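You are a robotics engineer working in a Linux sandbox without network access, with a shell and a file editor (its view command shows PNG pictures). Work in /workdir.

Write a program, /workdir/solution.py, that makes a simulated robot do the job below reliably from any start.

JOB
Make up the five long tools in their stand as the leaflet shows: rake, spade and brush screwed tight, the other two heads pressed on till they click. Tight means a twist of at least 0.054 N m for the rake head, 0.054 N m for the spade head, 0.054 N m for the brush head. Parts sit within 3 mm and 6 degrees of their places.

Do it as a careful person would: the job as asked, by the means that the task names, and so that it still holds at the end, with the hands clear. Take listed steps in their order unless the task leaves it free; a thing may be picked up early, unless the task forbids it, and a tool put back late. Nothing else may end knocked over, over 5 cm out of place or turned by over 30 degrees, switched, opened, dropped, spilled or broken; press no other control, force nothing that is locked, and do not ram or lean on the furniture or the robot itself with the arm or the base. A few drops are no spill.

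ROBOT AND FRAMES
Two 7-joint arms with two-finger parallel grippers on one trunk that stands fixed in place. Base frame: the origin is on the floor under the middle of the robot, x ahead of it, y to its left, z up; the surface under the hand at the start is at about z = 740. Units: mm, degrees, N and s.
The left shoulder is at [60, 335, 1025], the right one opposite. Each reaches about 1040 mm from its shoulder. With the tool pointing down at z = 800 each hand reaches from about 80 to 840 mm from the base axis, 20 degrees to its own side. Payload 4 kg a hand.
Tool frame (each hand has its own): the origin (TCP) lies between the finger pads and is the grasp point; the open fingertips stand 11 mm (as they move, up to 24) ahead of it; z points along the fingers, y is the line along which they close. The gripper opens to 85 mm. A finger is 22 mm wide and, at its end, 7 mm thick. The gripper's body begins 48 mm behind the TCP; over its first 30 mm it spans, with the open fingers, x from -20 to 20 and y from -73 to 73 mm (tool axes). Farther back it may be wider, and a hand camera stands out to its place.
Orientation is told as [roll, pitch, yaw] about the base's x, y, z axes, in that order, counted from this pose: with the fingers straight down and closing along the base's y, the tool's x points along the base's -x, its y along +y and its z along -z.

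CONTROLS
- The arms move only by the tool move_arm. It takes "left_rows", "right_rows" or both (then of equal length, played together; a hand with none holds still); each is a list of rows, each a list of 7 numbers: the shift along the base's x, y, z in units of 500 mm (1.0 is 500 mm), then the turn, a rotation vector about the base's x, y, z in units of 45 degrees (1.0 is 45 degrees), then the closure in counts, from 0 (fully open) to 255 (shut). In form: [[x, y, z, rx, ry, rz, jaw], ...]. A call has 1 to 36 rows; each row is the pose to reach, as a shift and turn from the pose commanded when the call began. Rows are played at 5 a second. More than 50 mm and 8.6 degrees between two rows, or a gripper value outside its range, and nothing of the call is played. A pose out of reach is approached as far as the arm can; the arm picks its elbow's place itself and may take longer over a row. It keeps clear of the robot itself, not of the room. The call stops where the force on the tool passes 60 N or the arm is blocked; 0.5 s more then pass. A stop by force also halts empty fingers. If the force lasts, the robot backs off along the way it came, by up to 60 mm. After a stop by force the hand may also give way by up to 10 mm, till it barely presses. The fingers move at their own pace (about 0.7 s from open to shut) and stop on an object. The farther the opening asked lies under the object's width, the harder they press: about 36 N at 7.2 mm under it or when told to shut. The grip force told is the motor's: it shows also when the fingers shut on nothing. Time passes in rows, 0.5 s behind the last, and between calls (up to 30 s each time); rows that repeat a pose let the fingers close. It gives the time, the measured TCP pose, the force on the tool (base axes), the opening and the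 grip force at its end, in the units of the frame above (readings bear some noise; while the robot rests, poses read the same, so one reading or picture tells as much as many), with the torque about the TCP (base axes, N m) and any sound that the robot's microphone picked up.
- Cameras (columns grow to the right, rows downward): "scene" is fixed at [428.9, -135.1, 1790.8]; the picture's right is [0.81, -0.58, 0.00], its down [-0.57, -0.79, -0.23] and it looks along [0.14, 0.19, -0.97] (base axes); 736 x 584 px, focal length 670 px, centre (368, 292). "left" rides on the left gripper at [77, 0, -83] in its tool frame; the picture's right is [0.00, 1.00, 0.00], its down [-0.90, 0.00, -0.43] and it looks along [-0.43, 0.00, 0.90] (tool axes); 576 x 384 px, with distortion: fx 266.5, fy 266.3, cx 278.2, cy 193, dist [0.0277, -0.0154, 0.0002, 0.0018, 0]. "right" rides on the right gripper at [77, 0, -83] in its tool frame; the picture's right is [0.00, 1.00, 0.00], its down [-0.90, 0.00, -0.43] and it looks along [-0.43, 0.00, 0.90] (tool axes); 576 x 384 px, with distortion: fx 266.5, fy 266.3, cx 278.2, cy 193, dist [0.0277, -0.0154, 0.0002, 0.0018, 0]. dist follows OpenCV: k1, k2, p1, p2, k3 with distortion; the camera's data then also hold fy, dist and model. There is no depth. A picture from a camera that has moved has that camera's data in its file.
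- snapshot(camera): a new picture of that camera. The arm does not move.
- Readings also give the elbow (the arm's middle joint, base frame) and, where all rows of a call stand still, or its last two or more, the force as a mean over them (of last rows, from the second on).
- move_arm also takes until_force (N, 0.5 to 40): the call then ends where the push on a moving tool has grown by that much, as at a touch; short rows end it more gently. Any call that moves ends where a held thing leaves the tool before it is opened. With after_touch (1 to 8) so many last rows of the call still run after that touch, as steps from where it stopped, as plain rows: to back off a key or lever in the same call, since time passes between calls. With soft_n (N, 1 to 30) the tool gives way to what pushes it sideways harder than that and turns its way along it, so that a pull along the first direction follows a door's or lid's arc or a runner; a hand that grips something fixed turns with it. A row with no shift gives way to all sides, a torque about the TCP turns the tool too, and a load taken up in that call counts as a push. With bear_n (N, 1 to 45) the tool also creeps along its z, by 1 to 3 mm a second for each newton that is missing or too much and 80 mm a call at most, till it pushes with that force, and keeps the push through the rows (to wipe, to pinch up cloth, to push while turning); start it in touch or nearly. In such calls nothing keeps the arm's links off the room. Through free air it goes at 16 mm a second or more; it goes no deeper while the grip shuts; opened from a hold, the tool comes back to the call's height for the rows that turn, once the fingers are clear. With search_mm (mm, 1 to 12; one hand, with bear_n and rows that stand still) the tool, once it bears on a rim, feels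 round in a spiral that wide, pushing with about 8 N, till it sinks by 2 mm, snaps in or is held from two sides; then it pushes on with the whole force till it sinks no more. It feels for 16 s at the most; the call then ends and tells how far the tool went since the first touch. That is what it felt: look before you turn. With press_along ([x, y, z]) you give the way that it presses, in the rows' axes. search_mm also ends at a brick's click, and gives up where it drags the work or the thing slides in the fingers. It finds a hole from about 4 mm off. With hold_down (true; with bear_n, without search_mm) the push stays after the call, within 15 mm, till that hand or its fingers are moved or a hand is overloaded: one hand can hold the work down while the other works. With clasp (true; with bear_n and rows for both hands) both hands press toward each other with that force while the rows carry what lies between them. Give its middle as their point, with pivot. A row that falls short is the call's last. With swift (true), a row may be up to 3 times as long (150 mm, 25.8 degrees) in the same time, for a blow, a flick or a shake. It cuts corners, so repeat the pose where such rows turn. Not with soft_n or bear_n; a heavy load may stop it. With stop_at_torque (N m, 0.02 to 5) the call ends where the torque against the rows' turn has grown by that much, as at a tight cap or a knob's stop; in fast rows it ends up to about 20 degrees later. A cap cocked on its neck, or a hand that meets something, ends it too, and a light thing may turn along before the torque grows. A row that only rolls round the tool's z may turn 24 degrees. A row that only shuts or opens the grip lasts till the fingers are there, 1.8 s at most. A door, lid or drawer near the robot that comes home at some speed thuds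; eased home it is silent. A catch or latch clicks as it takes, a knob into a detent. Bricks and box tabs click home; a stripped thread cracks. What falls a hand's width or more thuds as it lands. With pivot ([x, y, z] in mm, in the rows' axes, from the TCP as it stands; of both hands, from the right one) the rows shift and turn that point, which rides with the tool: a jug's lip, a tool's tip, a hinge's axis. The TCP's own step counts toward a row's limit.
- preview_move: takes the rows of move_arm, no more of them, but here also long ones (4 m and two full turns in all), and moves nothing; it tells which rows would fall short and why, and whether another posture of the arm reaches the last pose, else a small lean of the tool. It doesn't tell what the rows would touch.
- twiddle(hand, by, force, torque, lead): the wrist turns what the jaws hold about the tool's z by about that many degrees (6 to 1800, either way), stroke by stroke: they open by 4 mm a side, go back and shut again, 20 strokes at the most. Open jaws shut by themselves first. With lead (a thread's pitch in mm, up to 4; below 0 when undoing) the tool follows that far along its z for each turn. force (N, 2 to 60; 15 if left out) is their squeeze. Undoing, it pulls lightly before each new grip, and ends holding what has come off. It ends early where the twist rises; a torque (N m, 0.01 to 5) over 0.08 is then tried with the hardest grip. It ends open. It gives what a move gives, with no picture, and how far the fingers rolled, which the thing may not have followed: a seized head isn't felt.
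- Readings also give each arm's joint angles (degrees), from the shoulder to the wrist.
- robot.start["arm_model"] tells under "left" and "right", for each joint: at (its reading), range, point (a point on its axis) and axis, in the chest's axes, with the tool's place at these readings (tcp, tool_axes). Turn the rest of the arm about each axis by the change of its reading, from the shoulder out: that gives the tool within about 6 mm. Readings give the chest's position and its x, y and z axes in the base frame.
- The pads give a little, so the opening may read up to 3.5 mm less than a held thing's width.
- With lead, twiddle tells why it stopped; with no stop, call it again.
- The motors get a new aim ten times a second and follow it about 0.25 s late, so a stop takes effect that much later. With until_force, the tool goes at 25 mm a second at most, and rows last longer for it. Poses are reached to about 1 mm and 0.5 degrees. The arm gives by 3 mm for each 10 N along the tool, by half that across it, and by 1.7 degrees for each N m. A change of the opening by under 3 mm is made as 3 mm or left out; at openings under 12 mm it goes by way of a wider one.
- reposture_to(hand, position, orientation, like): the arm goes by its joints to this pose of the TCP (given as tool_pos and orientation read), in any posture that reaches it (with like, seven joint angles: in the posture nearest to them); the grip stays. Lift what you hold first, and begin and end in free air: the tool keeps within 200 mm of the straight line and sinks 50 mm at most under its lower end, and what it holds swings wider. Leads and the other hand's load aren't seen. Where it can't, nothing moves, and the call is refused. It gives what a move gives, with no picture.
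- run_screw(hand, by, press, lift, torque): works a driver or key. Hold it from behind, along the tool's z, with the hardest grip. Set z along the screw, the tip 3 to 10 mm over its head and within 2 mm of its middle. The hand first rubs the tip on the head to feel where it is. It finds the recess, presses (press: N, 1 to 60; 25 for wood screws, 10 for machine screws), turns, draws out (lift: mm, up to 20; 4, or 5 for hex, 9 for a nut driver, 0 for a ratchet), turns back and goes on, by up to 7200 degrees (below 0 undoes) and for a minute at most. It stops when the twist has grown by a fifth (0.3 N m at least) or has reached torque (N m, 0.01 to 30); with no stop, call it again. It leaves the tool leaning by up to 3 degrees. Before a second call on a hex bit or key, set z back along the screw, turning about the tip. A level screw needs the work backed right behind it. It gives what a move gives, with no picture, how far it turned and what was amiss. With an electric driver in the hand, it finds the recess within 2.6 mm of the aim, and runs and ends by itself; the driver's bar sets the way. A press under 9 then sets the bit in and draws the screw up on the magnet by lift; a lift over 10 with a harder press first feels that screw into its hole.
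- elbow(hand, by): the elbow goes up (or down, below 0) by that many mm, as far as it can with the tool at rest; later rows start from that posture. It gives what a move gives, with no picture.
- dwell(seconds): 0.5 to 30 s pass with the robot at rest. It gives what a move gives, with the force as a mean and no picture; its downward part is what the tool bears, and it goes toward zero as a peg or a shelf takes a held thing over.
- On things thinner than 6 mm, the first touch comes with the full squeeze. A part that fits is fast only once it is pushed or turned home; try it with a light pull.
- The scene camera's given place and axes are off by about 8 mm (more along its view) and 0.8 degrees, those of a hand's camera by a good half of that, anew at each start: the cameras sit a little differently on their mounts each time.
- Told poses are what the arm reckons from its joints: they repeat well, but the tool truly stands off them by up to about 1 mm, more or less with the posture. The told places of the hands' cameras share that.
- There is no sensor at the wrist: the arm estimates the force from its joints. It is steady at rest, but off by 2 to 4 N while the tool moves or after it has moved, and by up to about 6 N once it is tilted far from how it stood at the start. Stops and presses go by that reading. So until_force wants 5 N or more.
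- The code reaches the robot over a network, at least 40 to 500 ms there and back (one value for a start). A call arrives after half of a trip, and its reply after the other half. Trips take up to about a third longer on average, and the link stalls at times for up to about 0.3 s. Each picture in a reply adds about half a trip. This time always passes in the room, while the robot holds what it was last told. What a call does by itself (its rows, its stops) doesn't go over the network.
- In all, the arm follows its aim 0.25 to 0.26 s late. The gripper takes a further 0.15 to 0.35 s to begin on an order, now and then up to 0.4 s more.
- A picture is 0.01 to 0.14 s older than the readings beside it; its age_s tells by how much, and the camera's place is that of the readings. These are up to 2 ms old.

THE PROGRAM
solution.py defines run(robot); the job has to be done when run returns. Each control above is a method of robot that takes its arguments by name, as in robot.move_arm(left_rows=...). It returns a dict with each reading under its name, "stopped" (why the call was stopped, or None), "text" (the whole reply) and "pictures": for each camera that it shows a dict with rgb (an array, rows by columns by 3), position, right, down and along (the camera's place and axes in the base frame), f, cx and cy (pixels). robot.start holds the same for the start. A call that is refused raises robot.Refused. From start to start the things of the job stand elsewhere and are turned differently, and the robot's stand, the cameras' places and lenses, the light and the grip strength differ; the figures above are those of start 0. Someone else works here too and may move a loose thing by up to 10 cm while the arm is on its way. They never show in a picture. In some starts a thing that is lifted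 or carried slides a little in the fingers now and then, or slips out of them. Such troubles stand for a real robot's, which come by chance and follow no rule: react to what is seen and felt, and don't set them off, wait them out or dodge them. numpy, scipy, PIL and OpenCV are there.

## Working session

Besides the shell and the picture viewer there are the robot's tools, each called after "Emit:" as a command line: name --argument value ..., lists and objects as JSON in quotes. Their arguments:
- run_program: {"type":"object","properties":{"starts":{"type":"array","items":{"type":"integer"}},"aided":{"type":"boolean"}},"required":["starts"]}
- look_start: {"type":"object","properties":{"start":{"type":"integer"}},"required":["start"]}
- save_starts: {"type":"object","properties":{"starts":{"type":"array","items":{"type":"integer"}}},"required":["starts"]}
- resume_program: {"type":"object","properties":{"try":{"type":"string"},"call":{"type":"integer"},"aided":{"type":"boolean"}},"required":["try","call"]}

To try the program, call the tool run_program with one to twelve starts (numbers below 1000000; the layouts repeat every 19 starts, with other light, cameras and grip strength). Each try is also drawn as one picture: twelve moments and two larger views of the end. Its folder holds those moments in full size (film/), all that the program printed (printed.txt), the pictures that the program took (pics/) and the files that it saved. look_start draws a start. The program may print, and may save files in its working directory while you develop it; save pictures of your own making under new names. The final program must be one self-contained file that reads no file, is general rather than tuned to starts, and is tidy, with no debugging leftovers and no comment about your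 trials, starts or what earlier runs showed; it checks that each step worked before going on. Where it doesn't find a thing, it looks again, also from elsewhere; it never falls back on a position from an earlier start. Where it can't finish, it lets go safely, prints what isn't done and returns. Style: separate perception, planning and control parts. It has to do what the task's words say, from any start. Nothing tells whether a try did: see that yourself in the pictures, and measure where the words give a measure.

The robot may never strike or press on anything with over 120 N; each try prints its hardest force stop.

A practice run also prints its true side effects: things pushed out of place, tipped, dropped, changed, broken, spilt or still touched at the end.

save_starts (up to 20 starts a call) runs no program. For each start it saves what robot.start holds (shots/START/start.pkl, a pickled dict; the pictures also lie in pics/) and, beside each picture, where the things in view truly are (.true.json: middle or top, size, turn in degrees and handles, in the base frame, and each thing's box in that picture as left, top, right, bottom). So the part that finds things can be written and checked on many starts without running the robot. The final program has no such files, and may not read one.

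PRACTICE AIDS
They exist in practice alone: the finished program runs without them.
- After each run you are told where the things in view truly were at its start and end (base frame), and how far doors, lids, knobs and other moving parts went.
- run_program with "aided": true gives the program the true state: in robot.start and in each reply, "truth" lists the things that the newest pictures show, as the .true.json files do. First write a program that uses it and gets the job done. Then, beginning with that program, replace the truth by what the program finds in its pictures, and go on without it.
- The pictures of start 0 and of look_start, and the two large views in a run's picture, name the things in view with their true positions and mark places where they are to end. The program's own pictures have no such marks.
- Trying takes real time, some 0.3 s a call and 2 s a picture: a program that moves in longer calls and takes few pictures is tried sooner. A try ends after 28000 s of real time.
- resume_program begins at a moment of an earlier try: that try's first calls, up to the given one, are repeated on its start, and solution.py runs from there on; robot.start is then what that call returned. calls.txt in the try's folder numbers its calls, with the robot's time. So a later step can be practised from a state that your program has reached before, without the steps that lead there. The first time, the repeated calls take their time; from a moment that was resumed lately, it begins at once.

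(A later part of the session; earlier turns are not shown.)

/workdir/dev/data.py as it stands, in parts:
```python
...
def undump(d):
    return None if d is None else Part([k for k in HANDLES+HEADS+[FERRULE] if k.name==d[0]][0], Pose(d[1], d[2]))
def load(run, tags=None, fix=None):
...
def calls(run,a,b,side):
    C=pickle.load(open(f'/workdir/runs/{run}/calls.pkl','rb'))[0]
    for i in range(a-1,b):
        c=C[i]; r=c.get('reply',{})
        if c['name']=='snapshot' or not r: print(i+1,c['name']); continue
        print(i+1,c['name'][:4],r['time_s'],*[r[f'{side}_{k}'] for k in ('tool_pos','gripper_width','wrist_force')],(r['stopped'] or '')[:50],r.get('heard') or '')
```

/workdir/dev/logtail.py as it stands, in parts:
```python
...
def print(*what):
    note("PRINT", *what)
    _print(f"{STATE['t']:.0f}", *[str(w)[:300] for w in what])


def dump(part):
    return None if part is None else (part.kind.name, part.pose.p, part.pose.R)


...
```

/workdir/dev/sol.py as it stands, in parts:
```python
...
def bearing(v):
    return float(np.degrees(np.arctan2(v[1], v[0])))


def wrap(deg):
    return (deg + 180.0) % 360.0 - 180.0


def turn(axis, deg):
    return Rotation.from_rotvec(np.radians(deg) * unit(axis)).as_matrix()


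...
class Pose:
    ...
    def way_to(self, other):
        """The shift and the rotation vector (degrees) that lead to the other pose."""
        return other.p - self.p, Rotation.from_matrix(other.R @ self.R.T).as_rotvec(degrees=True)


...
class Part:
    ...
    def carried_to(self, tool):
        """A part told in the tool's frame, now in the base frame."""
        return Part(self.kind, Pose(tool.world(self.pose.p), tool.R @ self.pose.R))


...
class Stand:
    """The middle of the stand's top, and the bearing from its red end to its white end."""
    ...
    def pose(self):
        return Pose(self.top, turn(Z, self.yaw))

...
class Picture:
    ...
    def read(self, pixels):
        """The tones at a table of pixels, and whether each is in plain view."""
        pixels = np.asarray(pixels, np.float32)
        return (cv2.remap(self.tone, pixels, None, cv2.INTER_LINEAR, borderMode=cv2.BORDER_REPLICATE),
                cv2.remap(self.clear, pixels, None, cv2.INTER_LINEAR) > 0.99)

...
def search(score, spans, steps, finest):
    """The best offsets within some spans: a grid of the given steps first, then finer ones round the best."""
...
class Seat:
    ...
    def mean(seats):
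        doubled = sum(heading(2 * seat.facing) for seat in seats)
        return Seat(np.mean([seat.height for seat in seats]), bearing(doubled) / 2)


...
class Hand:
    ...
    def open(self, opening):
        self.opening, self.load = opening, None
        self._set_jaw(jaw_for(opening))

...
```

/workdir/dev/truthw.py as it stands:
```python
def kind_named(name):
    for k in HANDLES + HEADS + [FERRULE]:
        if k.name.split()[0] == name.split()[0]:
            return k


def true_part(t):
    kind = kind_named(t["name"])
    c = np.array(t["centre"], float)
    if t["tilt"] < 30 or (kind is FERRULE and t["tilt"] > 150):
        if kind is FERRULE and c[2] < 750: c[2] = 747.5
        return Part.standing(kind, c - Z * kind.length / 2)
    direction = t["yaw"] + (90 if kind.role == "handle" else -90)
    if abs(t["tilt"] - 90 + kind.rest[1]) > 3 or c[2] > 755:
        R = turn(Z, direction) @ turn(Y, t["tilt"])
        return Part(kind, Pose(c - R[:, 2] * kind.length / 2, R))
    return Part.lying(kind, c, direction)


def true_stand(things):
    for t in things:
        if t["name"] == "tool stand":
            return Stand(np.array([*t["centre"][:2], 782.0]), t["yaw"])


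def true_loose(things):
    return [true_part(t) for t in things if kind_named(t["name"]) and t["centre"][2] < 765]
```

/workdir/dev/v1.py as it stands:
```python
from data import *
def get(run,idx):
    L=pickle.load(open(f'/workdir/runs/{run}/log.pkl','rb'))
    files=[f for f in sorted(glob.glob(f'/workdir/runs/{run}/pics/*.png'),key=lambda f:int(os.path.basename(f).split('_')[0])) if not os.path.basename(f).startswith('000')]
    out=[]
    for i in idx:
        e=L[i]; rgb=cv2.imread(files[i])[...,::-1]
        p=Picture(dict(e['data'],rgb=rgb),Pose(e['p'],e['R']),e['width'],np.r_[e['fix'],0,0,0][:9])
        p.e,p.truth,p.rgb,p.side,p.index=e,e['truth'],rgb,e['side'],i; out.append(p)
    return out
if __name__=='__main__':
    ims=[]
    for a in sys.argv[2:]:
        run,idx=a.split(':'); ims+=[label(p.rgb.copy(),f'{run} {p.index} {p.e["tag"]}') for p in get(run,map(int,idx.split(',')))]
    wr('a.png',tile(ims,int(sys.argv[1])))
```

View /workdir/runs/047_start309/film.png

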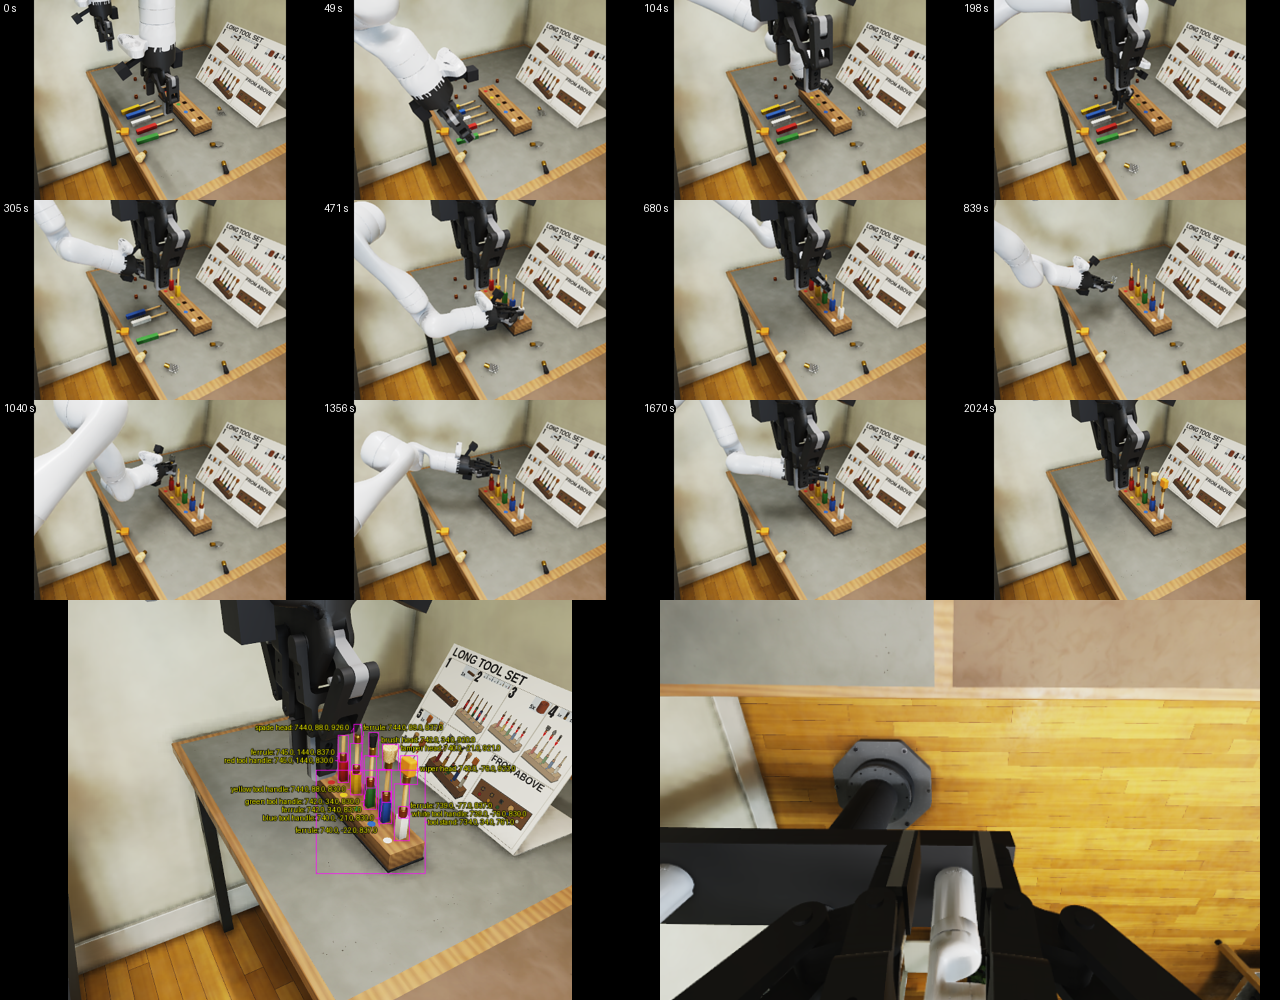

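```bash
cd /workdir/dev; cat > t90.py <<'EOF'
from data import *
for run in sorted(glob.glob('/workdir/runs/04[1347]*')):
    L=pickle.load(open(run+'/log.pkl','rb'))
    for k in ('rake','spade'):
        out=[];end=None;first=None
        for i,e in enumerate(L):
            ts={t['name'].split()[0]:t for t in e['truth']}
            if k in ts and 'tool' in ts and e['task'] and e['task'][0]==k:
                yaw=wrap(2*(ts[k]['yaw']-ts['tool']['yaw']))/2
                if e['tag']=='check_hold':
                    h=undump(e['load']); p=h.carried_to(Pose(e['p'],e['R']))
                    roll=np.degrees(np.arcsin(h.pose.R[:,0]@Y))
                    bel=wrap(2*(bearing(p.pose.R[:,1])-ts['tool']['yaw']))/2
                    out.append(f"p{i} roll {roll:.1f}"+(f" bel {bel:.1f} true {yaw:.0f} tilt {ts[k]['tilt']}" if ts[k]['tilt']<12 else ""))
                elif ts[k]['centre'][2]>915:
                    end=yaw; first=yaw if first is None else first
        if end is not None and (abs(end)>=5 or abs(first)>=4): print(run[14:],k,'|'.join(out[-4:]),'-> placed',first,'end',end)
EOF
python t90.py
```

```text
041_start11 rake p64 roll 0.0|p65 roll 2.8|p66 roll -2.4|p67 roll -0.4 bel -9.9 true -8 tilt 0 -> placed -8.0 end -7.0
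041_start12 spade p74 roll 0.0|p75 roll -10.6|p76 roll -4.5|p77 roll -7.1 bel -0.3 true 4 tilt 1 -> placed 4.0 end 1.0
041_start8 spade p63 roll 4.6|p64 roll 2.7 bel -0.1 true 4 tilt 1|p65 roll -4.5 bel 7.1 true 4 tilt 0|p66 roll -5.9 bel 8.4 true 4 tilt 0 -> placed 5.0 end 3.0
043_start191 rake p53 roll -0.0|p54 roll -5.7|p55 roll -4.6 bel -0.2 true 3 tilt 1 -> placed 4.0 end 0.0
043_start201 rake p56 roll 0.0|p57 roll 2.9|p58 roll -0.6 bel 10.3 true 7 tilt 0 -> placed 6.0 end 10.0
043_start206 spade p67 roll 0.0|p68 roll -2.8|p69 roll -5.0 bel -0.2 true -3 tilt 0 -> placed -2.0 end -5.0
044_start209 spade p62 roll -0.0|p63 roll -7.0|p64 roll -5.9 bel 0.2 true 4 tilt 0 -> placed 5.0 end 2.0
044_start218 rake p54 roll -0.0|p55 roll -2.7|p56 roll -0.7 bel -0.1 true 3 tilt 0 -> placed 4.0 end 1.0
044_start219 spade p84 roll 0.0|p85 roll 0.8|p86 roll -1.4 -> placed -5.0 end 84.0
044_start222 rake p62 roll -0.0|p63 roll -0.7|p64 roll 7.8|p65 roll 5.0 bel -0.1 true -6 tilt 0 -> placed -6.0 end -7.0
047_start305 spade p60 roll 0.0|p61 roll -2.1|p62 roll -1.8 bel 0.1 true -2 tilt 1 -> placed -2.0 end -5.0
047_start306 rake p53 roll 0.0|p54 roll -0.3|p55 roll 2.9 bel -0.4 true -5 tilt 0 -> placed -6.0 end -5.0
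047_start306 spade p61 roll -9.8|p62 roll -1.3|p63 roll -7.4|p64 roll -11.3 bel -0.4 true -2 tilt 0 -> placed -2.0 end -5.0
047_start311 rake p53 roll 0.0|p54 roll 2.3|p55 roll -2.5 bel 0.5 true 4 tilt 0 -> placed 5.0 end 2.0
```

```bash
cd /workdir/dev; cat > t91.py <<'EOF'
from v1 import *
D=[]
for run in sorted(glob.glob('/workdir/runs/04[1347]*')):
    L=pickle.load(open(run+'/log.pkl','rb'))
    for i,e in enumerate(L):
        if e['tag']!='check_hold' or e['load'] is None or e['load'][0] not in ('rake','spade'): continue
        k=e['load'][0]; ts={t['name'].split()[0]:t for t in e['truth']}
        if k not in ts or ts[k]['tilt']>4 or i<3 or [x['tag'] for x in L[i-3:i]]!=['pick','check_hold','check_hold']: continue
        h=undump(e['load']); p=h.carried_to(Pose(e['p'],e['R']))
        d=wrap(2*(ts[k]['yaw']-bearing(p.pose.R[:,1])))/2
        h0=undump(L[i-2]['load']); rel=lambda q: h0.pose.way_to(q.pose)[1]@h0.axis
        D.append((os.path.basename(run),i,k,rel(undump(L[i-1]['load'])),rel(h),rel(h)+d))
pickle.dump(D,open('rolls.pkl','wb'))
for k in ('rake','spade'):
    v=np.array([d[3:] for d in D if d[2]==k]); t=v[:,2]
    print(k,len(v),'true sd',t.std().round(1),np.sort(t).round().astype(int))
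    for name,e in (('lift',v[:,0]),('sight',v[:,1]),('mean',v[:,:2].mean(1))): print('  ',name,(e-t).mean().round(1),(e-t).std().round(1),np.abs(e-t).max().round(1))
    w=np.linalg.lstsq(v[:,:2],t,rcond=None)[0]; print('   ls',w.round(2),(v[:,:2]@w-t).std().round(1),np.abs(v[:,:2]@w-t).max().round(1))
EOF
python t91.py
```

```text
rake 34 true sd 3.4 [-8 -5 -4 -4 -4 -3 -3 -3 -3 -3 -3 -2 -2 -2 -2 -1 -1  0  0  0  0  1  1  1
  2  2  3  3  4  4  4  5  6  8]
   lift -0.2 2.6 8.3
   sight -0.1 2.0 4.6
   mean -0.1 2.1 6.2
   ls [0.28 0.84] 1.9 5.2
spade 37 true sd 7.6 [-12 -11 -11 -10 -10  -9  -9  -8  -8  -8  -8  -7  -6  -5  -4  -4  -2   0
   0   0   0   0   1   1   1   2   4   8   8   8   9  10  10  10  10  12
  13]
   lift 0.4 2.2 5.5
   sight 0.1 1.5 3.8
   mean 0.3 1.6 3.3
   ls [0.15 0.94] 1.3 3.1
```

```bash
cd /workdir/dev; cat t62.py | head -40; python t62.py '04[1-47]*' | cut -c1-170 | tail -30
```

```text
import glob,re,collections,numpy as np,sys
ok=collections.defaultdict(list); tip=collections.defaultdict(list)
for run in sorted(sum((glob.glob(f'/workdir/runs/{a}_*/trace.txt') for a in sys.argv[1:]),[])):
    cur=None
    for l in open(run):
        l=l.strip()
        m=re.search(r'\] (fit|make_up|screw|press|square_up|take_stock) ?(.*)',l)
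        if m:
            if cur and hs and m.group(1) in('screw','press','square_up'): ok[cur].append(hs[-1]); tip[cur]+=[h for h in hs[:-1] if h>hs[-1]+1.5]
            cur=None
            if m.group(1)=='fit' and 'handle' not in l and 'ferrule' not in l: cur=m.group(2).split()[0]; hs=[]
        elif cur and 'base z' in l: hs.append(float(l.split()[-1]))
for k in ok: print(k,len(ok[k]),'in mean %.1f sd %.1f'%(np.mean(ok[k]),np.std(ok[k])),np.sort(ok[k])[[0,1,-3,-2,-1]],'tip',sorted(tip[k]))
rake 50 in mean 902.5 sd 0.7 [900.3 900.7 903.5 903.6 904.5] tip [908.2, 908.8, 908.8]
spade 50 in mean 902.6 sd 0.7 [900.  901.2 903.5 903.9 904.6] tip [909.0, 909.2, 909.6, 910.6]
brush 50 in mean 902.7 sd 0.8 [900.8 901.6 904.3 904.6 905.4] tip []
tamper 49 in mean 901.6 sd 2.0 [897.1 897.7 903.8 903.9 904.1] tip [901.5, 901.6, 901.8, 902.2, 902.3, 902.3, 902.4, 902.5, 902.8, 903.1, 903.2, 903.3, 903.4, 903.4, 903.
wiper 49 in mean 902.4 sd 1.6 [899.1 899.2 904.4 904.5 904.8] tip [901.5, 901.9, 902.3, 902.6, 902.6, 902.7, 902.9, 903.3, 903.4, 903.5, 903.8, 903.9, 904.0, 904.0, 904.5
```

```bash
cd /workdir/dev; cat > t92.py <<'EOF'
from data import *
import re
n=0
for run in sorted(glob.glob('/workdir/runs/0[234]*')):
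    if int(os.path.basename(run)[:3]) in (45,46) or int(os.path.basename(run)[:3])<24 or not os.path.exists(run+'/trace.txt') or not os.path.exists(run+'/calls.pkl'): continue
    T=open(run+'/trace.txt').read().splitlines()
    if not any('survey' in l for l in T[:3]) or 'calibrate' not in ''.join(T[:30]): continue
    n+=1
    ev=[l for l in T if 'left the tool' in l]
    if not ev: continue
    L=pickle.load(open(run+'/log.pkl','rb')); C=pickle.load(open(run+'/calls.pkl','rb'))[0]
    for l in ev:
        c,p=map(int,re.search(r' c(\d+) p(\d+)',l).groups()); e=L[p-1]; side=e['side']
        held=e['load'][0] if e['load'] else (e['part'][0] if e.get('part') else '?')
        st=Stand(*e['stand']); pos=np.array(C[c-1]['reply'][f'{side}_tool_pos'])
        R=turn(Z,st.inward); rel=lambda q:(R.T@(np.array(q)-st.top*[1,1,0])-[0,0,740]).round().astype(int)
        before=[undump(d) for d in e['loose']]
        land=[t for x in L[p:p+10] for t in x['truth'] if t['name'][:3]==held[:3] and (t['centre'][2]<800) and (held!='ferrule' or min([np.linalg.norm(b.middle-t['centre']) for b in before]+[99])>8)]
        done=any('All five' in x for x in T)
        print(os.path.basename(run),held[:8],C[c-1]['name'][:4],'prev',L[p-2]['tag'][:5],'at',rel(pos),'->',rel(land[-1]['centre']) if land else None,'OK' if done else 'FAIL')
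print(n)
EOF
python t92.py
```

```text
024_start0 spade move prev look_ at [ -45 -200   74] -> [ -55 -198    5] FAIL
024_start3 white ha repo prev pick at [-110 -111  168] -> [ -62 -122   36] FAIL
029_start11 wiper repo prev pick at [-116  -46   96] -> [-81  25  14] FAIL
029_start13 rake move prev surve at [105  49  74] -> [-203 -256    5] FAIL
041_start13 wiper repo prev pick at [-130  -84   75] -> [-124  -71    8] OK
042_start197 ferrule repo prev pick at [-148  236  108] -> None OK
042_start199 wiper repo prev pick at [-109 -110  114] -> None OK
044_start216 tamper repo prev check at [-91 -71 166] -> [-121 -154   18] FAIL
044_start217 blue han repo prev pick at [-178  207   74] -> [-163  251   53] OK
044_start219 white ha repo prev pick at [-160  -44   82] -> [-147 -126   53] OK
044_start219 ferrule repo prev pick at [-84 -37 130] -> [-88 -28  52] OK
047_start301 white ha repo prev pick at [-148  -55   80] -> [-154  -48   53] OK
047_start303 wiper move prev check at [ -93 -109  139] -> [-172  -72    8] OK
047_start307 ferrule repo prev pick at [-133  322  153] -> [-145  353    7] OK
95
```

Emit:
run_program --starts '[312,313,314,315,316,317,318,319,320,321,322,323]' --aided true

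```text
start 312: the program ran to its end; ended at 1795 s after 914 calls; force stops 0; side effects: none; picture: runs/048_start312/film.png
truly, at the start (base frame, mm): tool stand middle [653.0, 169.0, 761.0], turned -90.0 degrees; red tool handle middle [490.0, 93.0, 748.0], turned -89.0 degrees; ferrule middle [578.0, 491.0, 747.0], turned -76.0 degrees; yellow tool handle middle [480.0, 233.0, 748.0], turned -89.0 degrees; ferrule middle [440.0, 464.0, 747.0], turned 87.0 degrees; green tool handle middle [488.0, 57.0, 748.0], turned -88.0 degrees; ferrule middle [551.0, 340.0, 747.0], turned 175.0 degrees; blue tool handle middle [497.0, 183.0, 748.0], turned -90.0 degrees; ferrule middle [733.0, 406.0, 747.0], turned 2.0 degrees; white tool handle middle [505.0, 135.0, 748.0], turned -96.0 degrees; ferrule middle [660.0, 462.0, 747.0], turned 167.0 degrees; rake head middle [544.0, -1.0, 745.0], turned -149.0 degrees; spade head middle [726.0, -29.0, 745.0], turned -19.0 degrees; brush head middle [436.0, -27.0, 747.0], turned -178.0 degrees; tamper head middle [548.0, -163.0, 751.0], turned -23.0 degrees; wiper head middle [485.0, -91.0, 748.0], turned 177.0 degrees
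truly, at the end (base frame, mm): tool stand middle [653.0, 169.0, 761.0], turned -90.0 degrees; red tool handle middle [661.0, 279.0, 830.0], turned -93.0 degrees; ferrule middle [661.0, 114.0, 837.0], turned -138.0 degrees; yellow tool handle middle [661.0, 224.0, 830.0], turned -92.0 degrees; ferrule middle [660.0, 59.0, 837.0], turned -18.0 degrees; green tool handle middle [661.0, 169.0, 830.0], turned -92.0 degrees; ferrule middle [661.0, 279.0, 837.0], turned 71.0 degrees; blue tool handle middle [660.0, 114.0, 830.0], turned -90.0 degrees; ferrule middle [661.0, 224.0, 837.0], turned -14.0 degrees; white tool handle middle [660.0, 59.0, 830.0], turned -90.0 degrees; ferrule middle [661.0, 169.0, 837.0], turned 138.0 degrees; rake head middle [661.0, 279.0, 922.0], turned 87.0 degrees; spade head middle [661.0, 224.0, 926.0], turned 90.0 degrees; brush head middle [661.0, 169.0, 920.0], turned 166.0 degrees; tamper head middle [661.0, 113.0, 921.0], turned -180.0 degrees; wiper head middle [660.0, 59.0, 923.0], turned 90.0 degrees
1795 All five tools are made up.
1795 end, cpu 39, 88 pictures

start 313: the program ran to its end; ended at 1884 s after 978 calls; force stops 0; side effects: none; picture: runs/048_start313/film.png
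truly, at the start (base frame, mm): tool stand middle [642.0, -45.0, 761.0], turned -91.0 degrees; red tool handle middle [476.0, -56.0, 748.0], turned -98.0 degrees; ferrule middle [661.0, 320.0, 747.0], turned -48.0 degrees; yellow tool handle middle [469.0, 100.0, 748.0], turned -90.0 degrees; ferrule middle [419.0, 238.0, 747.0], turned 139.0 degrees; green tool handle middle [492.0, -140.0, 748.0], turned -113.0 degrees; ferrule middle [730.0, 229.0, 747.0], turned -21.0 degrees; blue tool handle middle [502.0, 46.0, 748.0], turned -94.0 degrees; ferrule middle [729.0, 49.0, 747.0], turned -161.0 degrees; white tool handle middle [482.0, -3.0, 748.0], turned -96.0 degrees; ferrule middle [520.0, 302.0, 747.0], turned -35.0 degrees; rake head middle [480.0, -246.0, 745.0], turned 62.0 degrees; spade head middle [491.0, -312.0, 745.0], turned -116.0 degrees; brush head middle [541.0, 144.0, 747.0], turned -6.0 degrees; tamper head middle [836.0, -208.0, 751.0], turned 154.0 degrees; wiper head middle [737.0, -177.0, 748.0], turned 93.0 degrees
truly, at the end (base frame, mm): tool stand middle [642.0, -44.0, 761.0], turned -91.0 degrees; red tool handle middle [652.0, 65.0, 830.0], turned -93.0 degrees; ferrule middle [648.0, -100.0, 837.0], turned -105.0 degrees; yellow tool handle middle [651.0, 10.0, 830.0], turned -94.0 degrees; ferrule middle [650.0, -44.0, 837.0], turned 76.0 degrees; green tool handle middle [650.0, -45.0, 830.0], turned -93.0 degrees; ferrule middle [651.0, 11.0, 837.0], turned -56.0 degrees; blue tool handle middle [648.0, -100.0, 830.0], turned -91.0 degrees; ferrule middle [652.0, 66.0, 837.0], turned -72.0 degrees; white tool handle middle [647.0, -155.0, 830.0], turned -91.0 degrees; ferrule middle [647.0, -154.0, 837.0], turned -111.0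 degrees; rake head middle [652.0, 65.0, 922.0], turned 88.0 degrees; spade head middle [651.0, 10.0, 926.0], turned 83.0 degrees; brush head middle [650.0, -45.0, 920.0], turned 168.0 degrees; tamper head middle [648.0, -99.0, 921.0], turned 168.0 degrees; wiper head middle [647.0, -155.0, 923.0], turned 90.0 degrees
624 Setback: the left arm was stopped on its way.
1884 All five tools are made up.
1884 end, cpu 108, 112 pictures

start 314: the program ran to its end; ended at 1934 s after 906 calls; force stops 0; side effects: none; picture: runs/048_start314/film.png
truly, at the start (base frame, mm): tool stand middle [697.0, 153.0, 761.0], turned -89.0 degrees; red tool handle middle [540.0, 97.0, 748.0], turned -93.0 degrees; ferrule middle [699.0, 400.0, 747.0], turned -77.0 degrees; yellow tool handle middle [545.0, 250.0, 748.0], turned -90.0 degrees; ferrule middle [546.0, 313.0, 747.0], turned -37.0 degrees; green tool handle middle [530.0, 51.0, 748.0], turned -97.0 degrees; ferrule middle [785.0, 125.0, 747.0], turned -175.0 degrees; blue tool handle middle [548.0, 192.0, 748.0], turned -91.0 degrees; ferrule middle [487.0, 305.0, 747.0], turned -3.0 degrees; white tool handle middle [526.0, 139.0, 748.0], turned -89.0 degrees; ferrule middle [778.0, 275.0, 747.0], turned 120.0 degrees; rake head middle [655.0, -78.0, 745.0], turned 97.0 degrees; spade head middle [791.0, 3.0, 745.0], turned -18.0 degrees; brush head middle [465.0, -156.0, 747.0], turned 118.0 degrees; tamper head middle [665.0, -153.0, 751.0], turned 134.0 degrees; wiper head middle [541.0, -64.0, 748.0], turned -178.0 degrees
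truly, at the end (base frame, mm): tool stand middle [697.0, 153.0, 761.0], turned -89.0 degrees; red tool handle middle [704.0, 263.0, 830.0], turned -91.0 degrees; ferrule middle [705.0, 154.0, 837.0], turned -120.0 degrees; yellow tool handle middle [705.0, 208.0, 830.0], turned -90.0 degrees; ferrule middle [705.0, 209.0, 837.0], turned -82.0 degrees; green tool handle middle [706.0, 153.0, 830.0], turned -89.0 degrees; ferrule middle [704.0, 264.0, 837.0], turned 134.0 degrees; blue tool handle middle [706.0, 98.0, 830.0], turned -89.0 degrees; ferrule middle [706.0, 99.0, 837.0], turned -62.0 degrees; white tool handle middle [707.0, 43.0, 830.0], turned -89.0 degrees; ferrule middle [708.0, 43.0, 837.0], turned 60.0 degrees; rake head middle [704.0, 263.0, 922.0], turned 87.0 degrees; spade head middle [705.0, 208.0, 926.0], turned 89.0 degrees; brush head middle [706.0, 153.0, 920.0], turned 172.0 degrees; tamper head middle [706.0, 98.0, 921.0], turned 179.0 degrees; wiper head middle [707.0, 43.0, 923.0], turned 91.0 degrees
1934 All five tools are made up.
1934 end, cpu 39, 91 pictures

start 315: the program ran to its end; ended at 1817 s after 949 calls; force stops 0; side effects: none; picture: runs/048_start315/film.png
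truly, at the start (base frame, mm): tool stand middle [691.0, 166.0, 761.0], turned -94.0 degrees; red tool handle middle [518.0, 101.0, 748.0], turned -99.0 degrees; ferrule middle [766.0, 345.0, 747.0], turned -164.0 degrees; yellow tool handle middle [545.0, 250.0, 748.0], turned -90.0 degrees; ferrule middle [529.0, 306.0, 747.0], turned -107.0 degrees; green tool handle middle [543.0, 43.0, 748.0], turned -82.0 degrees; ferrule middle [676.0, 410.0, 747.0], turned 43.0 degrees; blue tool handle middle [539.0, 198.0, 748.0], turned -98.0 degrees; ferrule middle [639.0, 351.0, 747.0], turned 1.0 degrees; white tool handle middle [545.0, 150.0, 748.0], turned -90.0 degrees; ferrule middle [474.0, 405.0, 747.0], turned -171.0 degrees; rake head middle [580.0, -34.0, 745.0], turned 66.0 degrees; spade head middle [677.0, -91.0, 745.0], turned 98.0 degrees; brush head middle [538.0, -218.0, 747.0], turned -170.0 degrees; tamper head middle [796.0, -141.0, 751.0], turned -180.0 degrees; wiper head middle [746.0, -37.0, 748.0], turned -155.0 degrees
truly, at the end (base frame, mm): tool stand middle [691.0, 166.0, 761.0], turned -94.0 degrees; red tool handle middle [707.0, 276.0, 830.0], turned -95.0 degrees; ferrule middle [707.0, 276.0, 837.0], turned -124.0 degrees; yellow tool handle middle [703.0, 220.0, 830.0], turned -96.0 degrees; ferrule middle [699.0, 166.0, 837.0], turned -172.0 degrees; green tool handle middle [699.0, 165.0, 830.0], turned -95.0 degrees; ferrule middle [696.0, 111.0, 837.0], turned -6.0 degrees; blue tool handle middle [695.0, 111.0, 830.0], turned -94.0 degrees; ferrule middle [703.0, 221.0, 837.0], turned -35.0 degrees; white tool handle middle [691.0, 56.0, 830.0], turned -94.0 degrees; ferrule middle [691.0, 55.0, 837.0], turned 110.0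 degrees; rake head middle [707.0, 276.0, 922.0], turned 86.0 degrees; spade head middle [703.0, 220.0, 926.0], turned 80.0 degrees; brush head middle [699.0, 165.0, 920.0], turned -177.0 degrees; tamper head middle [695.0, 111.0, 921.0], turned -173.0 degrees; wiper head middle [692.0, 56.0, 923.0], turned 87.0 degrees
220 Setback: the red handle cannot be fitted as it is held.
1816 All five tools are made up.
1816 end, cpu 41, 99 pictures

start 316: the program ran to its end; ended at 2024 s after 964 calls; force stops 0; side effects: none; picture: runs/048_start316/film.png
truly, at the start (base frame, mm): tool stand middle [686.0, 85.0, 761.0], turned -91.0 degrees; red tool handle middle [516.0, 56.0, 748.0], turned -87.0 degrees; ferrule middle [478.0, 301.0, 747.0], turned -82.0 degrees; yellow tool handle middle [643.0, 290.0, 748.0], turned -92.0 degrees; ferrule middle [668.0, 361.0, 747.0], turned -54.0 degrees; green tool handle middle [550.0, -14.0, 748.0], turned -111.0 degrees; ferrule middle [773.0, 124.0, 747.0], turned 155.0 degrees; blue tool handle middle [527.0, 158.0, 748.0], turned -83.0 degrees; ferrule middle [523.0, 255.0, 747.0], turned 95.0 degrees; white tool handle middle [521.0, 102.0, 748.0], turned -91.0 degrees; ferrule middle [787.0, 406.0, 747.0], turned 110.0 degrees; rake head middle [473.0, -129.0, 745.0], turned -103.0 degrees; spade head middle [621.0, -185.0, 745.0], turned 35.0 degrees; brush head middle [645.0, -114.0, 747.0], turned 104.0 degrees; tamper head middle [715.0, -167.0, 751.0], turned 65.0 degrees; wiper head middle [772.0, -10.0, 748.0], turned 34.0 degrees
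truly, at the end (base frame, mm): tool stand middle [686.0, 85.0, 761.0], turned -91.0 degrees; red tool handle middle [696.0, 195.0, 830.0], turned -93.0 degrees; ferrule middle [692.0, 30.0, 837.0], turned -152.0 degrees; yellow tool handle middle [695.0, 140.0, 830.0], turned -93.0 degrees; ferrule middle [694.0, 86.0, 837.0], turned -106.0 degrees; green tool handle middle [694.0, 85.0, 830.0], turned -93.0 degrees; ferrule middle [696.0, 195.0, 837.0], turned -119.0 degrees; blue tool handle middle [692.0, 30.0, 830.0], turned -91.0 degrees; ferrule middle [695.0, 140.0, 837.0], turned 49.0 degrees; white tool handle middle [691.0, -25.0, 830.0], turned -91.0 degrees; ferrule middle [691.0, -25.0, 837.0], turned 63.0 degrees; rake head middle [696.0, 195.0, 922.0], turned 89.0 degrees; spade head middle [695.0, 140.0, 926.0], turned 90.0 degrees; brush head middle [694.0, 85.0, 920.0], turned 165.0 degrees; tamper head middle [692.0, 30.0, 921.0], turned 179.0 degrees; wiper head middle [691.0, -25.0, 923.0], turned -92.0 degrees
1719 Setback: the left arm was stopped on its way.
2024 All five tools are made up.
2024 end, cpu 68, 105 pictures

start 317: the program ran to its end; ended at 1835 s after 905 calls; force stops 0; side effects: none; picture: runs/048_start317/film.png
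truly, at the start (base frame, mm): tool stand middle [741.0, 59.0, 761.0], turned 92.0 degrees; red tool handle middle [578.0, 51.0, 748.0], turned -96.0 degrees; ferrule middle [785.0, 426.0, 747.0], turned -161.0 degrees; yellow tool handle middle [592.0, 243.0, 748.0], turned -90.0 degrees; ferrule middle [584.0, 405.0, 747.0], turned 98.0 degrees; green tool handle middle [595.0, 0.0, 748.0], turned -90.0 degrees; ferrule middle [744.0, 359.0, 747.0], turned -38.0 degrees; blue tool handle middle [591.0, 162.0, 748.0], turned -82.0 degrees; ferrule middle [658.0, 490.0, 747.0], turned 93.0 degrees; white tool handle middle [577.0, 117.0, 748.0], turned -90.0 degrees; ferrule middle [565.0, 366.0, 747.0], turned 2.0 degrees; rake head middle [849.0, 102.0, 745.0], turned -10.0 degrees; spade head middle [532.0, -55.0, 745.0], turned -32.0 degrees; brush head middle [629.0, -247.0, 747.0], turned 101.0 degrees; tamper head middle [718.0, -191.0, 751.0], turned 19.0 degrees; wiper head middle [603.0, -125.0, 748.0], turned -55.0 degrees
truly, at the end (base frame, mm): tool stand middle [741.0, 59.0, 761.0], turned 92.0 degrees; red tool handle middle [736.0, -51.0, 830.0], turned -88.0 degrees; ferrule middle [732.0, 59.0, 837.0], turned 152.0 degrees; yellow tool handle middle [734.0, 4.0, 830.0], turned -91.0 degrees; ferrule middle [730.0, 114.0, 837.0], turned 54.0 degrees; green tool handle middle [733.0, 59.0, 830.0], turned -91.0 degrees; ferrule middle [736.0, -50.0, 837.0], turned -80.0 degrees; blue tool handle middle [731.0, 114.0, 830.0], turned -88.0 degrees; ferrule middle [730.0, 169.0, 837.0], turned 36.0 degrees; white tool handle middle [729.0, 169.0, 830.0], turned -88.0 degrees; ferrule middle [734.0, 4.0, 837.0], turned -44.0 degrees; rake head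 middle [736.0, -51.0, 922.0], turned 91.0 degrees; spade head middle [734.0, 4.0, 926.0], turned 92.0 degrees; brush head middle [733.0, 59.0, 920.0], turned -176.0 degrees; tamper head middle [731.0, 114.0, 921.0], turned -175.0 degrees; wiper head middle [730.0, 169.0, 923.0], turned 92.0 degrees
1835 All five tools are made up.
1835 end, cpu 32, 91 pictures

start 318: the program ran to its end; ended at 1728 s after 835 calls; force stops 0; side effects: none; picture: runs/048_start318/film.png
truly, at the start (base frame, mm): tool stand middle [649.0, 60.0, 761.0], turned -92.0 degrees; red tool handle middle [490.0, -9.0, 748.0], turned -84.0 degrees; ferrule middle [638.0, 341.0, 747.0], turned -96.0 degrees; yellow tool handle middle [493.0, 154.0, 748.0], turned -85.0 degrees; ferrule middle [419.0, 337.0, 747.0], turned 22.0 degrees; green tool handle middle [495.0, -50.0, 748.0], turned -90.0 degrees; ferrule middle [751.0, 50.0, 747.0], turned 24.0 degrees; blue tool handle middle [498.0, 89.0, 748.0], turned -88.0 degrees; ferrule middle [744.0, 184.0, 747.0], turned 53.0 degrees; white tool handle middle [477.0, 42.0, 748.0], turned -91.0 degrees; ferrule middle [441.0, 253.0, 747.0], turned -53.0 degrees; rake head middle [417.0, -197.0, 745.0], turned -170.0 degrees; spade head middle [644.0, -156.0, 745.0], turned -135.0 degrees; brush head middle [535.0, -299.0, 747.0], turned 107.0 degrees; tamper head middle [418.0, -138.0, 752.0], turned -152.0 degrees; wiper head middle [551.0, -150.0, 748.0], turned -32.0 degrees
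truly, at the end (base frame, mm): tool stand middle [649.0, 60.0, 761.0], turned -92.0 degrees; red tool handle middle [661.0, 170.0, 830.0], turned -93.0 degrees; ferrule middle [657.0, 61.0, 837.0], turned -143.0 degrees; yellow tool handle middle [659.0, 115.0, 830.0], turned -94.0 degrees; ferrule middle [653.0, -49.0, 837.0], turned -55.0 degrees; green tool handle middle [657.0, 60.0, 830.0], turned -93.0 degrees; ferrule middle [659.0, 116.0, 837.0], turned 110.0 degrees; blue tool handle middle [655.0, 5.0, 830.0], turned -92.0 degrees; ferrule middle [661.0, 171.0, 837.0], turned 141.0 degrees; white tool handle middle [653.0, -50.0, 830.0], turned -92.0 degrees; ferrule middle [655.0, 5.0, 837.0], turned -115.0 degrees; rake head middle [661.0, 170.0, 922.0], turned 86.0 degrees; spade head middle [659.0, 115.0, 926.0], turned 86.0 degrees; brush head middle [657.0, 60.0, 920.0], turned 169.0 degrees; tamper head middle [655.0, 5.0, 921.0], turned 162.0 degrees; wiper head middle [653.0, -50.0, 923.0], turned 88.0 degrees
1728 All five tools are made up.
1728 end, cpu 33, 87 pictures

start 319: the program ran to its end; ended at 1976 s after 1001 calls; force stops 0; side effects: none; picture: runs/048_start319/film.png
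truly, at the start (base frame, mm): tool stand middle [721.0, 13.0, 761.0], turned -103.0 degrees; red tool handle middle [546.0, -40.0, 748.0], turned -96.0 degrees; ferrule middle [610.0, 239.0, 747.0], turned -44.0 degrees; yellow tool handle middle [540.0, 101.0, 748.0], turned -102.0 degrees; ferrule middle [644.0, 273.0, 747.0], turned 1.0 degrees; green tool handle middle [602.0, -170.0, 748.0], turned -95.0 degrees; ferrule middle [488.0, 193.0, 747.0], turned 171.0 degrees; blue tool handle middle [528.0, 34.0, 748.0], turned -88.0 degrees; ferrule middle [663.0, 225.0, 747.0], turned -54.0 degrees; white tool handle middle [545.0, 0.0, 748.0], turned -90.0 degrees; ferrule middle [735.0, 259.0, 747.0], turned 143.0 degrees; rake head middle [790.0, -322.0, 745.0], turned 4.0 degrees; spade head middle [472.0, -171.0, 745.0], turned 148.0 degrees; brush head middle [715.0, -313.0, 747.0], turned -163.0 degrees; tamper head middle [544.0, -251.0, 751.0], turned -105.0 degrees; wiper head middle [627.0, -332.0, 748.0], turned 114.0 degrees
truly, at the end (base frame, mm): tool stand middle [721.0, 13.0, 761.0], turned -103.0 degrees; red tool handle middle [754.0, 118.0, 830.0], turned -106.0 degrees; ferrule middle [728.0, 12.0, 837.0], turned -72.0 degrees; yellow tool handle middle [741.0, 65.0, 830.0], turned -105.0 degrees; ferrule middle [715.0, -42.0, 837.0], turned -44.0 degrees; green tool handle middle [729.0, 11.0, 830.0], turned -105.0 degrees; ferrule middle [702.0, -95.0, 837.0], turned 158.0 degrees; blue tool handle middle [715.0, -42.0, 830.0], turned -104.0 degrees; ferrule middle [754.0, 119.0, 837.0], turned -69.0 degrees; white tool handle middle [703.0, -95.0, 830.0], turned -103.0 degrees; ferrule middle [741.0, 65.0, 837.0], turned 100.0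 degrees; rake head middle [754.0, 118.0, 922.0], turned 77.0 degrees; spade head middle [741.0, 65.0, 926.0], turned 73.0 degrees; brush head middle [729.0, 11.0, 920.0], turned 159.0 degrees; tamper head middle [715.0, -42.0, 921.0], turned 153.0 degrees; wiper head middle [703.0, -95.0, 923.0], turned 76.0 degrees
1976 All five tools are made up.
1976 end, cpu 33, 92 pictures

start 320: the program ran to its end; ended at 1756 s after 917 calls; force stops 0; side effects: none; picture: runs/048_start320/film.png
truly, at the start (base frame, mm): tool stand middle [649.0, 42.0, 761.0], turned -88.0 degrees; red tool handle middle [508.0, -38.0, 748.0], turned -92.0 degrees; ferrule middle [546.0, 189.0, 747.0], turned 92.0 degrees; yellow tool handle middle [502.0, 96.0, 748.0], turned -91.0 degrees; ferrule middle [565.0, 325.0, 747.0], turned -63.0 degrees; green tool handle middle [490.0, -107.0, 748.0], turned -103.0 degrees; ferrule middle [683.0, 271.0, 747.0], turned -114.0 degrees; blue tool handle middle [469.0, 44.0, 748.0], turned -80.0 degrees; ferrule middle [608.0, 309.0, 747.0], turned 55.0 degrees; white tool handle middle [495.0, 0.0, 748.0], turned -90.0 degrees; ferrule middle [545.0, 275.0, 747.0], turned -180.0 degrees; rake head middle [582.0, -317.0, 745.0], turned -157.0 degrees; spade head middle [715.0, -270.0, 745.0], turned 171.0 degrees; brush head middle [633.0, -230.0, 747.0], turned 95.0 degrees; tamper head middle [540.0, -208.0, 751.0], turned 175.0 degrees; wiper head middle [450.0, -206.0, 748.0], turned 131.0 degrees
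truly, at the end (base frame, mm): tool stand middle [649.0, 42.0, 761.0], turned -88.0 degrees; red tool handle middle [654.0, 153.0, 830.0], turned -91.0 degrees; ferrule middle [654.0, 153.0, 837.0], turned 78.0 degrees; yellow tool handle middle [655.0, 98.0, 830.0], turned -90.0 degrees; ferrule middle [660.0, -67.0, 837.0], turned -136.0 degrees; green tool handle middle [657.0, 43.0, 830.0], turned -90.0 degrees; ferrule middle [655.0, 98.0, 837.0], turned -128.0 degrees; blue tool handle middle [658.0, -12.0, 830.0], turned -88.0 degrees; ferrule middle [657.0, -13.0, 837.0], turned -17.0 degrees; white tool handle middle [659.0, -67.0, 830.0], turned -88.0 degrees; ferrule middle [657.0, 43.0, 837.0], turned 165.0 degrees; rake head middle [654.0, 153.0, 922.0], turned 91.0 degrees; spade head middle [655.0, 98.0, 926.0], turned 89.0 degrees; brush head middle [657.0, 43.0, 920.0], turned 171.0 degrees; tamper head middle [658.0, -12.0, 921.0], turned -117.0 degrees; wiper head middle [659.0, -67.0, 923.0], turned 92.0 degrees
1459 Setback: the right hand did not get where it should.
1756 All five tools are made up.
1756 end, cpu 50, 98 pictures

start 321: the program ran to its end; ended at 2136 s after 1120 calls; force stops 0; side effects: none; picture: runs/048_start321/film.png
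truly, at the start (base frame, mm): tool stand middle [682.0, -61.0, 761.0], turned -99.0 degrees; red tool handle middle [482.0, -94.0, 748.0], turned -93.0 degrees; ferrule middle [591.0, 62.0, 747.0], turned 80.0 degrees; yellow tool handle middle [471.0, 86.0, 748.0], turned -80.0 degrees; ferrule middle [569.0, 159.0, 747.0], turned 169.0 degrees; green tool handle middle [496.0, -141.0, 748.0], turned -96.0 degrees; ferrule middle [747.0, 199.0, 747.0], turned -12.0 degrees; blue tool handle middle [487.0, -8.0, 748.0], turned -96.0 degrees; ferrule middle [581.0, 102.0, 747.0], turned 151.0 degrees; white tool handle middle [474.0, -50.0, 748.0], turned -90.0 degrees; ferrule middle [637.0, 122.0, 747.0], turned 54.0 degrees; rake head middle [421.0, -286.0, 745.0], turned 116.0 degrees; spade head middle [772.0, -266.0, 745.0], turned -56.0 degrees; brush head middle [586.0, -290.0, 747.0], turned 110.0 degrees; tamper head middle [520.0, -275.0, 751.0], turned 4.0 degrees; wiper head middle [609.0, -400.0, 748.0], turned 126.0 degrees
truly, at the end (base frame, mm): tool stand middle [682.0, -61.0, 761.0], turned -99.0 degrees; red tool handle middle [708.0, 47.0, 830.0], turned -98.0 degrees; ferrule middle [699.0, -7.0, 837.0], turned 70.0 degrees; yellow tool handle middle [698.0, -8.0, 830.0], turned -101.0 degrees; ferrule middle [681.0, -116.0, 837.0], turned 160.0 degrees; green tool handle middle [690.0, -62.0, 830.0], turned -101.0 degrees; ferrule middle [671.0, -170.0, 837.0], turned -68.0 degrees; blue tool handle middle [680.0, -116.0, 830.0], turned -99.0 degrees; ferrule middle [690.0, -61.0, 837.0], turned 139.0 degrees; white tool handle middle [671.0, -170.0, 830.0], turned -99.0 degrees; ferrule middle [708.0, 47.0, 837.0], turned 46.0 degrees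; rake head middle [708.0, 47.0, 922.0], turned 83.0 degrees; spade head middle [698.0, -8.0, 926.0], turned 80.0 degrees; brush head middle [690.0, -62.0, 920.0], turned 157.0 degrees; tamper head middle [681.0, -116.0, 921.0], turned 76.0 degrees; wiper head middle [671.0, -170.0, 923.0], turned 81.0 degrees
1523 Setback: the tamper has tipped in the fingers.
1798 Setback: the right arm was stopped on its way.
1920 Setback: the tamper is not where it was.
1997 Setback: the right arm was stopped on its way.
2136 All five tools are made up.
2136 end, cpu 112, 145 pictures

start 322: the program ran to its end; ended at 1882 s after 994 calls; force stops 0; side effects: none; picture: runs/048_start322/film.png
truly, at the start (base frame, mm): tool stand middle [658.0, 76.0, 761.0], turned -90.0 degrees; red tool handle middle [502.0, -1.0, 748.0], turned -86.0 degrees; ferrule middle [716.0, 281.0, 747.0], turned 136.0 degrees; yellow tool handle middle [510.0, 228.0, 748.0], turned -76.0 degrees; ferrule middle [619.0, 407.0, 747.0], turned -14.0 degrees; green tool handle middle [496.0, -95.0, 748.0], turned -102.0 degrees; ferrule middle [494.0, 170.0, 747.0], turned 6.0 degrees; blue tool handle middle [476.0, 129.0, 748.0], turned -85.0 degrees; ferrule middle [507.0, 352.0, 747.0], turned -106.0 degrees; white tool handle middle [518.0, 75.0, 748.0], turned -86.0 degrees; ferrule middle [544.0, 323.0, 747.0], turned 112.0 degrees; rake head middle [620.0, -121.0, 745.0], turned -147.0 degrees; spade head middle [514.0, -158.0, 745.0], turned 77.0 degrees; brush head middle [571.0, -278.0, 747.0], turned 152.0 degrees; tamper head middle [748.0, -255.0, 751.0], turned -4.0 degrees; wiper head middle [691.0, -149.0, 748.0], turned -124.0 degrees
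truly, at the end (base frame, mm): tool stand middle [658.0, 76.0, 761.0], turned -90.0 degrees; red tool handle middle [666.0, 186.0, 830.0], turned -91.0 degrees; ferrule middle [665.0, 187.0, 837.0], turned -179.0 degrees; yellow tool handle middle [666.0, 131.0, 830.0], turned -92.0 degrees; ferrule middle [665.0, -34.0, 837.0], turned -84.0 degrees; green tool handle middle [666.0, 76.0, 830.0], turned -91.0 degrees; ferrule middle [666.0, 132.0, 837.0], turned -82.0 degrees; blue tool handle middle [665.0, 21.0, 830.0], turned -90.0 degrees; ferrule middle [665.0, 21.0, 837.0], turned 146.0 degrees; white tool handle middle [665.0, -34.0, 830.0], turned -90.0 degrees; ferrule middle [665.0, 77.0, 837.0], turned 82.0 degrees; rake head middle [666.0, 186.0, 922.0], turned 86.0 degrees; spade head middle [666.0, 131.0, 926.0], turned 89.0 degrees; brush head middle [666.0, 76.0, 920.0], turned 168.0 degrees; tamper head middle [665.0, 21.0, 921.0], turned 179.0 degrees; wiper head middle [665.0, -34.0, 923.0], turned 90.0 degrees
447 Setback: the left arm was stopped on its way.
606 Setback: the right arm was stopped on its way.
674 Setback: the left hand did not get where it should.
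1882 All five tools are made up.
1882 end, cpu 49, 119 pictures

start 323: the program ran to its end; ended at 1862 s after 1040 calls; force stops 0; side effects: none; picture: runs/048_start323/film.png
truly, at the start (base frame, mm): tool stand middle [697.0, -33.0, 761.0], turned -96.0 degrees; red tool handle middle [540.0, -37.0, 748.0], turned -94.0 degrees; ferrule middle [721.0, 176.0, 747.0], turned -27.0 degrees; yellow tool handle middle [529.0, 101.0, 748.0], turned -86.0 degrees; ferrule middle [782.0, 318.0, 747.0], turned -53.0 degrees; green tool handle middle [520.0, -84.0, 748.0], turned -92.0 degrees; ferrule middle [431.0, 9.0, 747.0], turned -123.0 degrees; blue tool handle middle [533.0, 58.0, 748.0], turned -85.0 degrees; ferrule middle [622.0, 143.0, 747.0], turned -64.0 degrees; white tool handle middle [545.0, 0.0, 748.0], turned -90.0 degrees; ferrule middle [553.0, 227.0, 747.0], turned 42.0 degrees; rake head middle [797.0, -1.0, 745.0], turned 146.0 degrees; spade head middle [652.0, -228.0, 745.0], turned 94.0 degrees; brush head middle [572.0, -188.0, 747.0], turned 147.0 degrees; tamper head middle [689.0, -328.0, 751.0], turned 179.0 degrees; wiper head middle [544.0, -318.0, 748.0], turned 98.0 degrees
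truly, at the end (base frame, mm): tool stand middle [697.0, -33.0, 761.0], turned -96.0 degrees; red tool handle middle [716.0, 75.0, 830.0], turned -97.0 degrees; ferrule middle [716.0, 76.0, 837.0], turned -33.0 degrees; yellow tool handle middle [710.0, 21.0, 830.0], turned -98.0 degrees; ferrule middle [694.0, -143.0, 837.0], turned -88.0 degrees; green tool handle middle [705.0, -34.0, 830.0], turned -98.0 degrees; ferrule middle [705.0, -33.0, 837.0], turned -132.0 degrees; blue tool handle middle [699.0, -89.0, 830.0], turned -96.0 degrees; ferrule middle [710.0, 21.0, 837.0], turned -69.0 degrees; white tool handle middle [693.0, -143.0, 830.0], turned -96.0 degrees; ferrule middle [699.0, -88.0, 837.0], turned 20.0 degrees; rake head middle [716.0, 75.0, 922.0], turned 83.0 degrees; spade head middle [710.0, 21.0, 926.0], turned 83.0 degrees; brush head middle [705.0, -34.0, 920.0], turned 162.0 degrees; tamper head middle [699.0, -89.0, 921.0], turned 174.0 degrees; wiper head middle [693.0, -144.0, 923.0], turned 84.0 degrees
1862 All five tools are made up.
1862 end, cpu 33, 91 pictures
```

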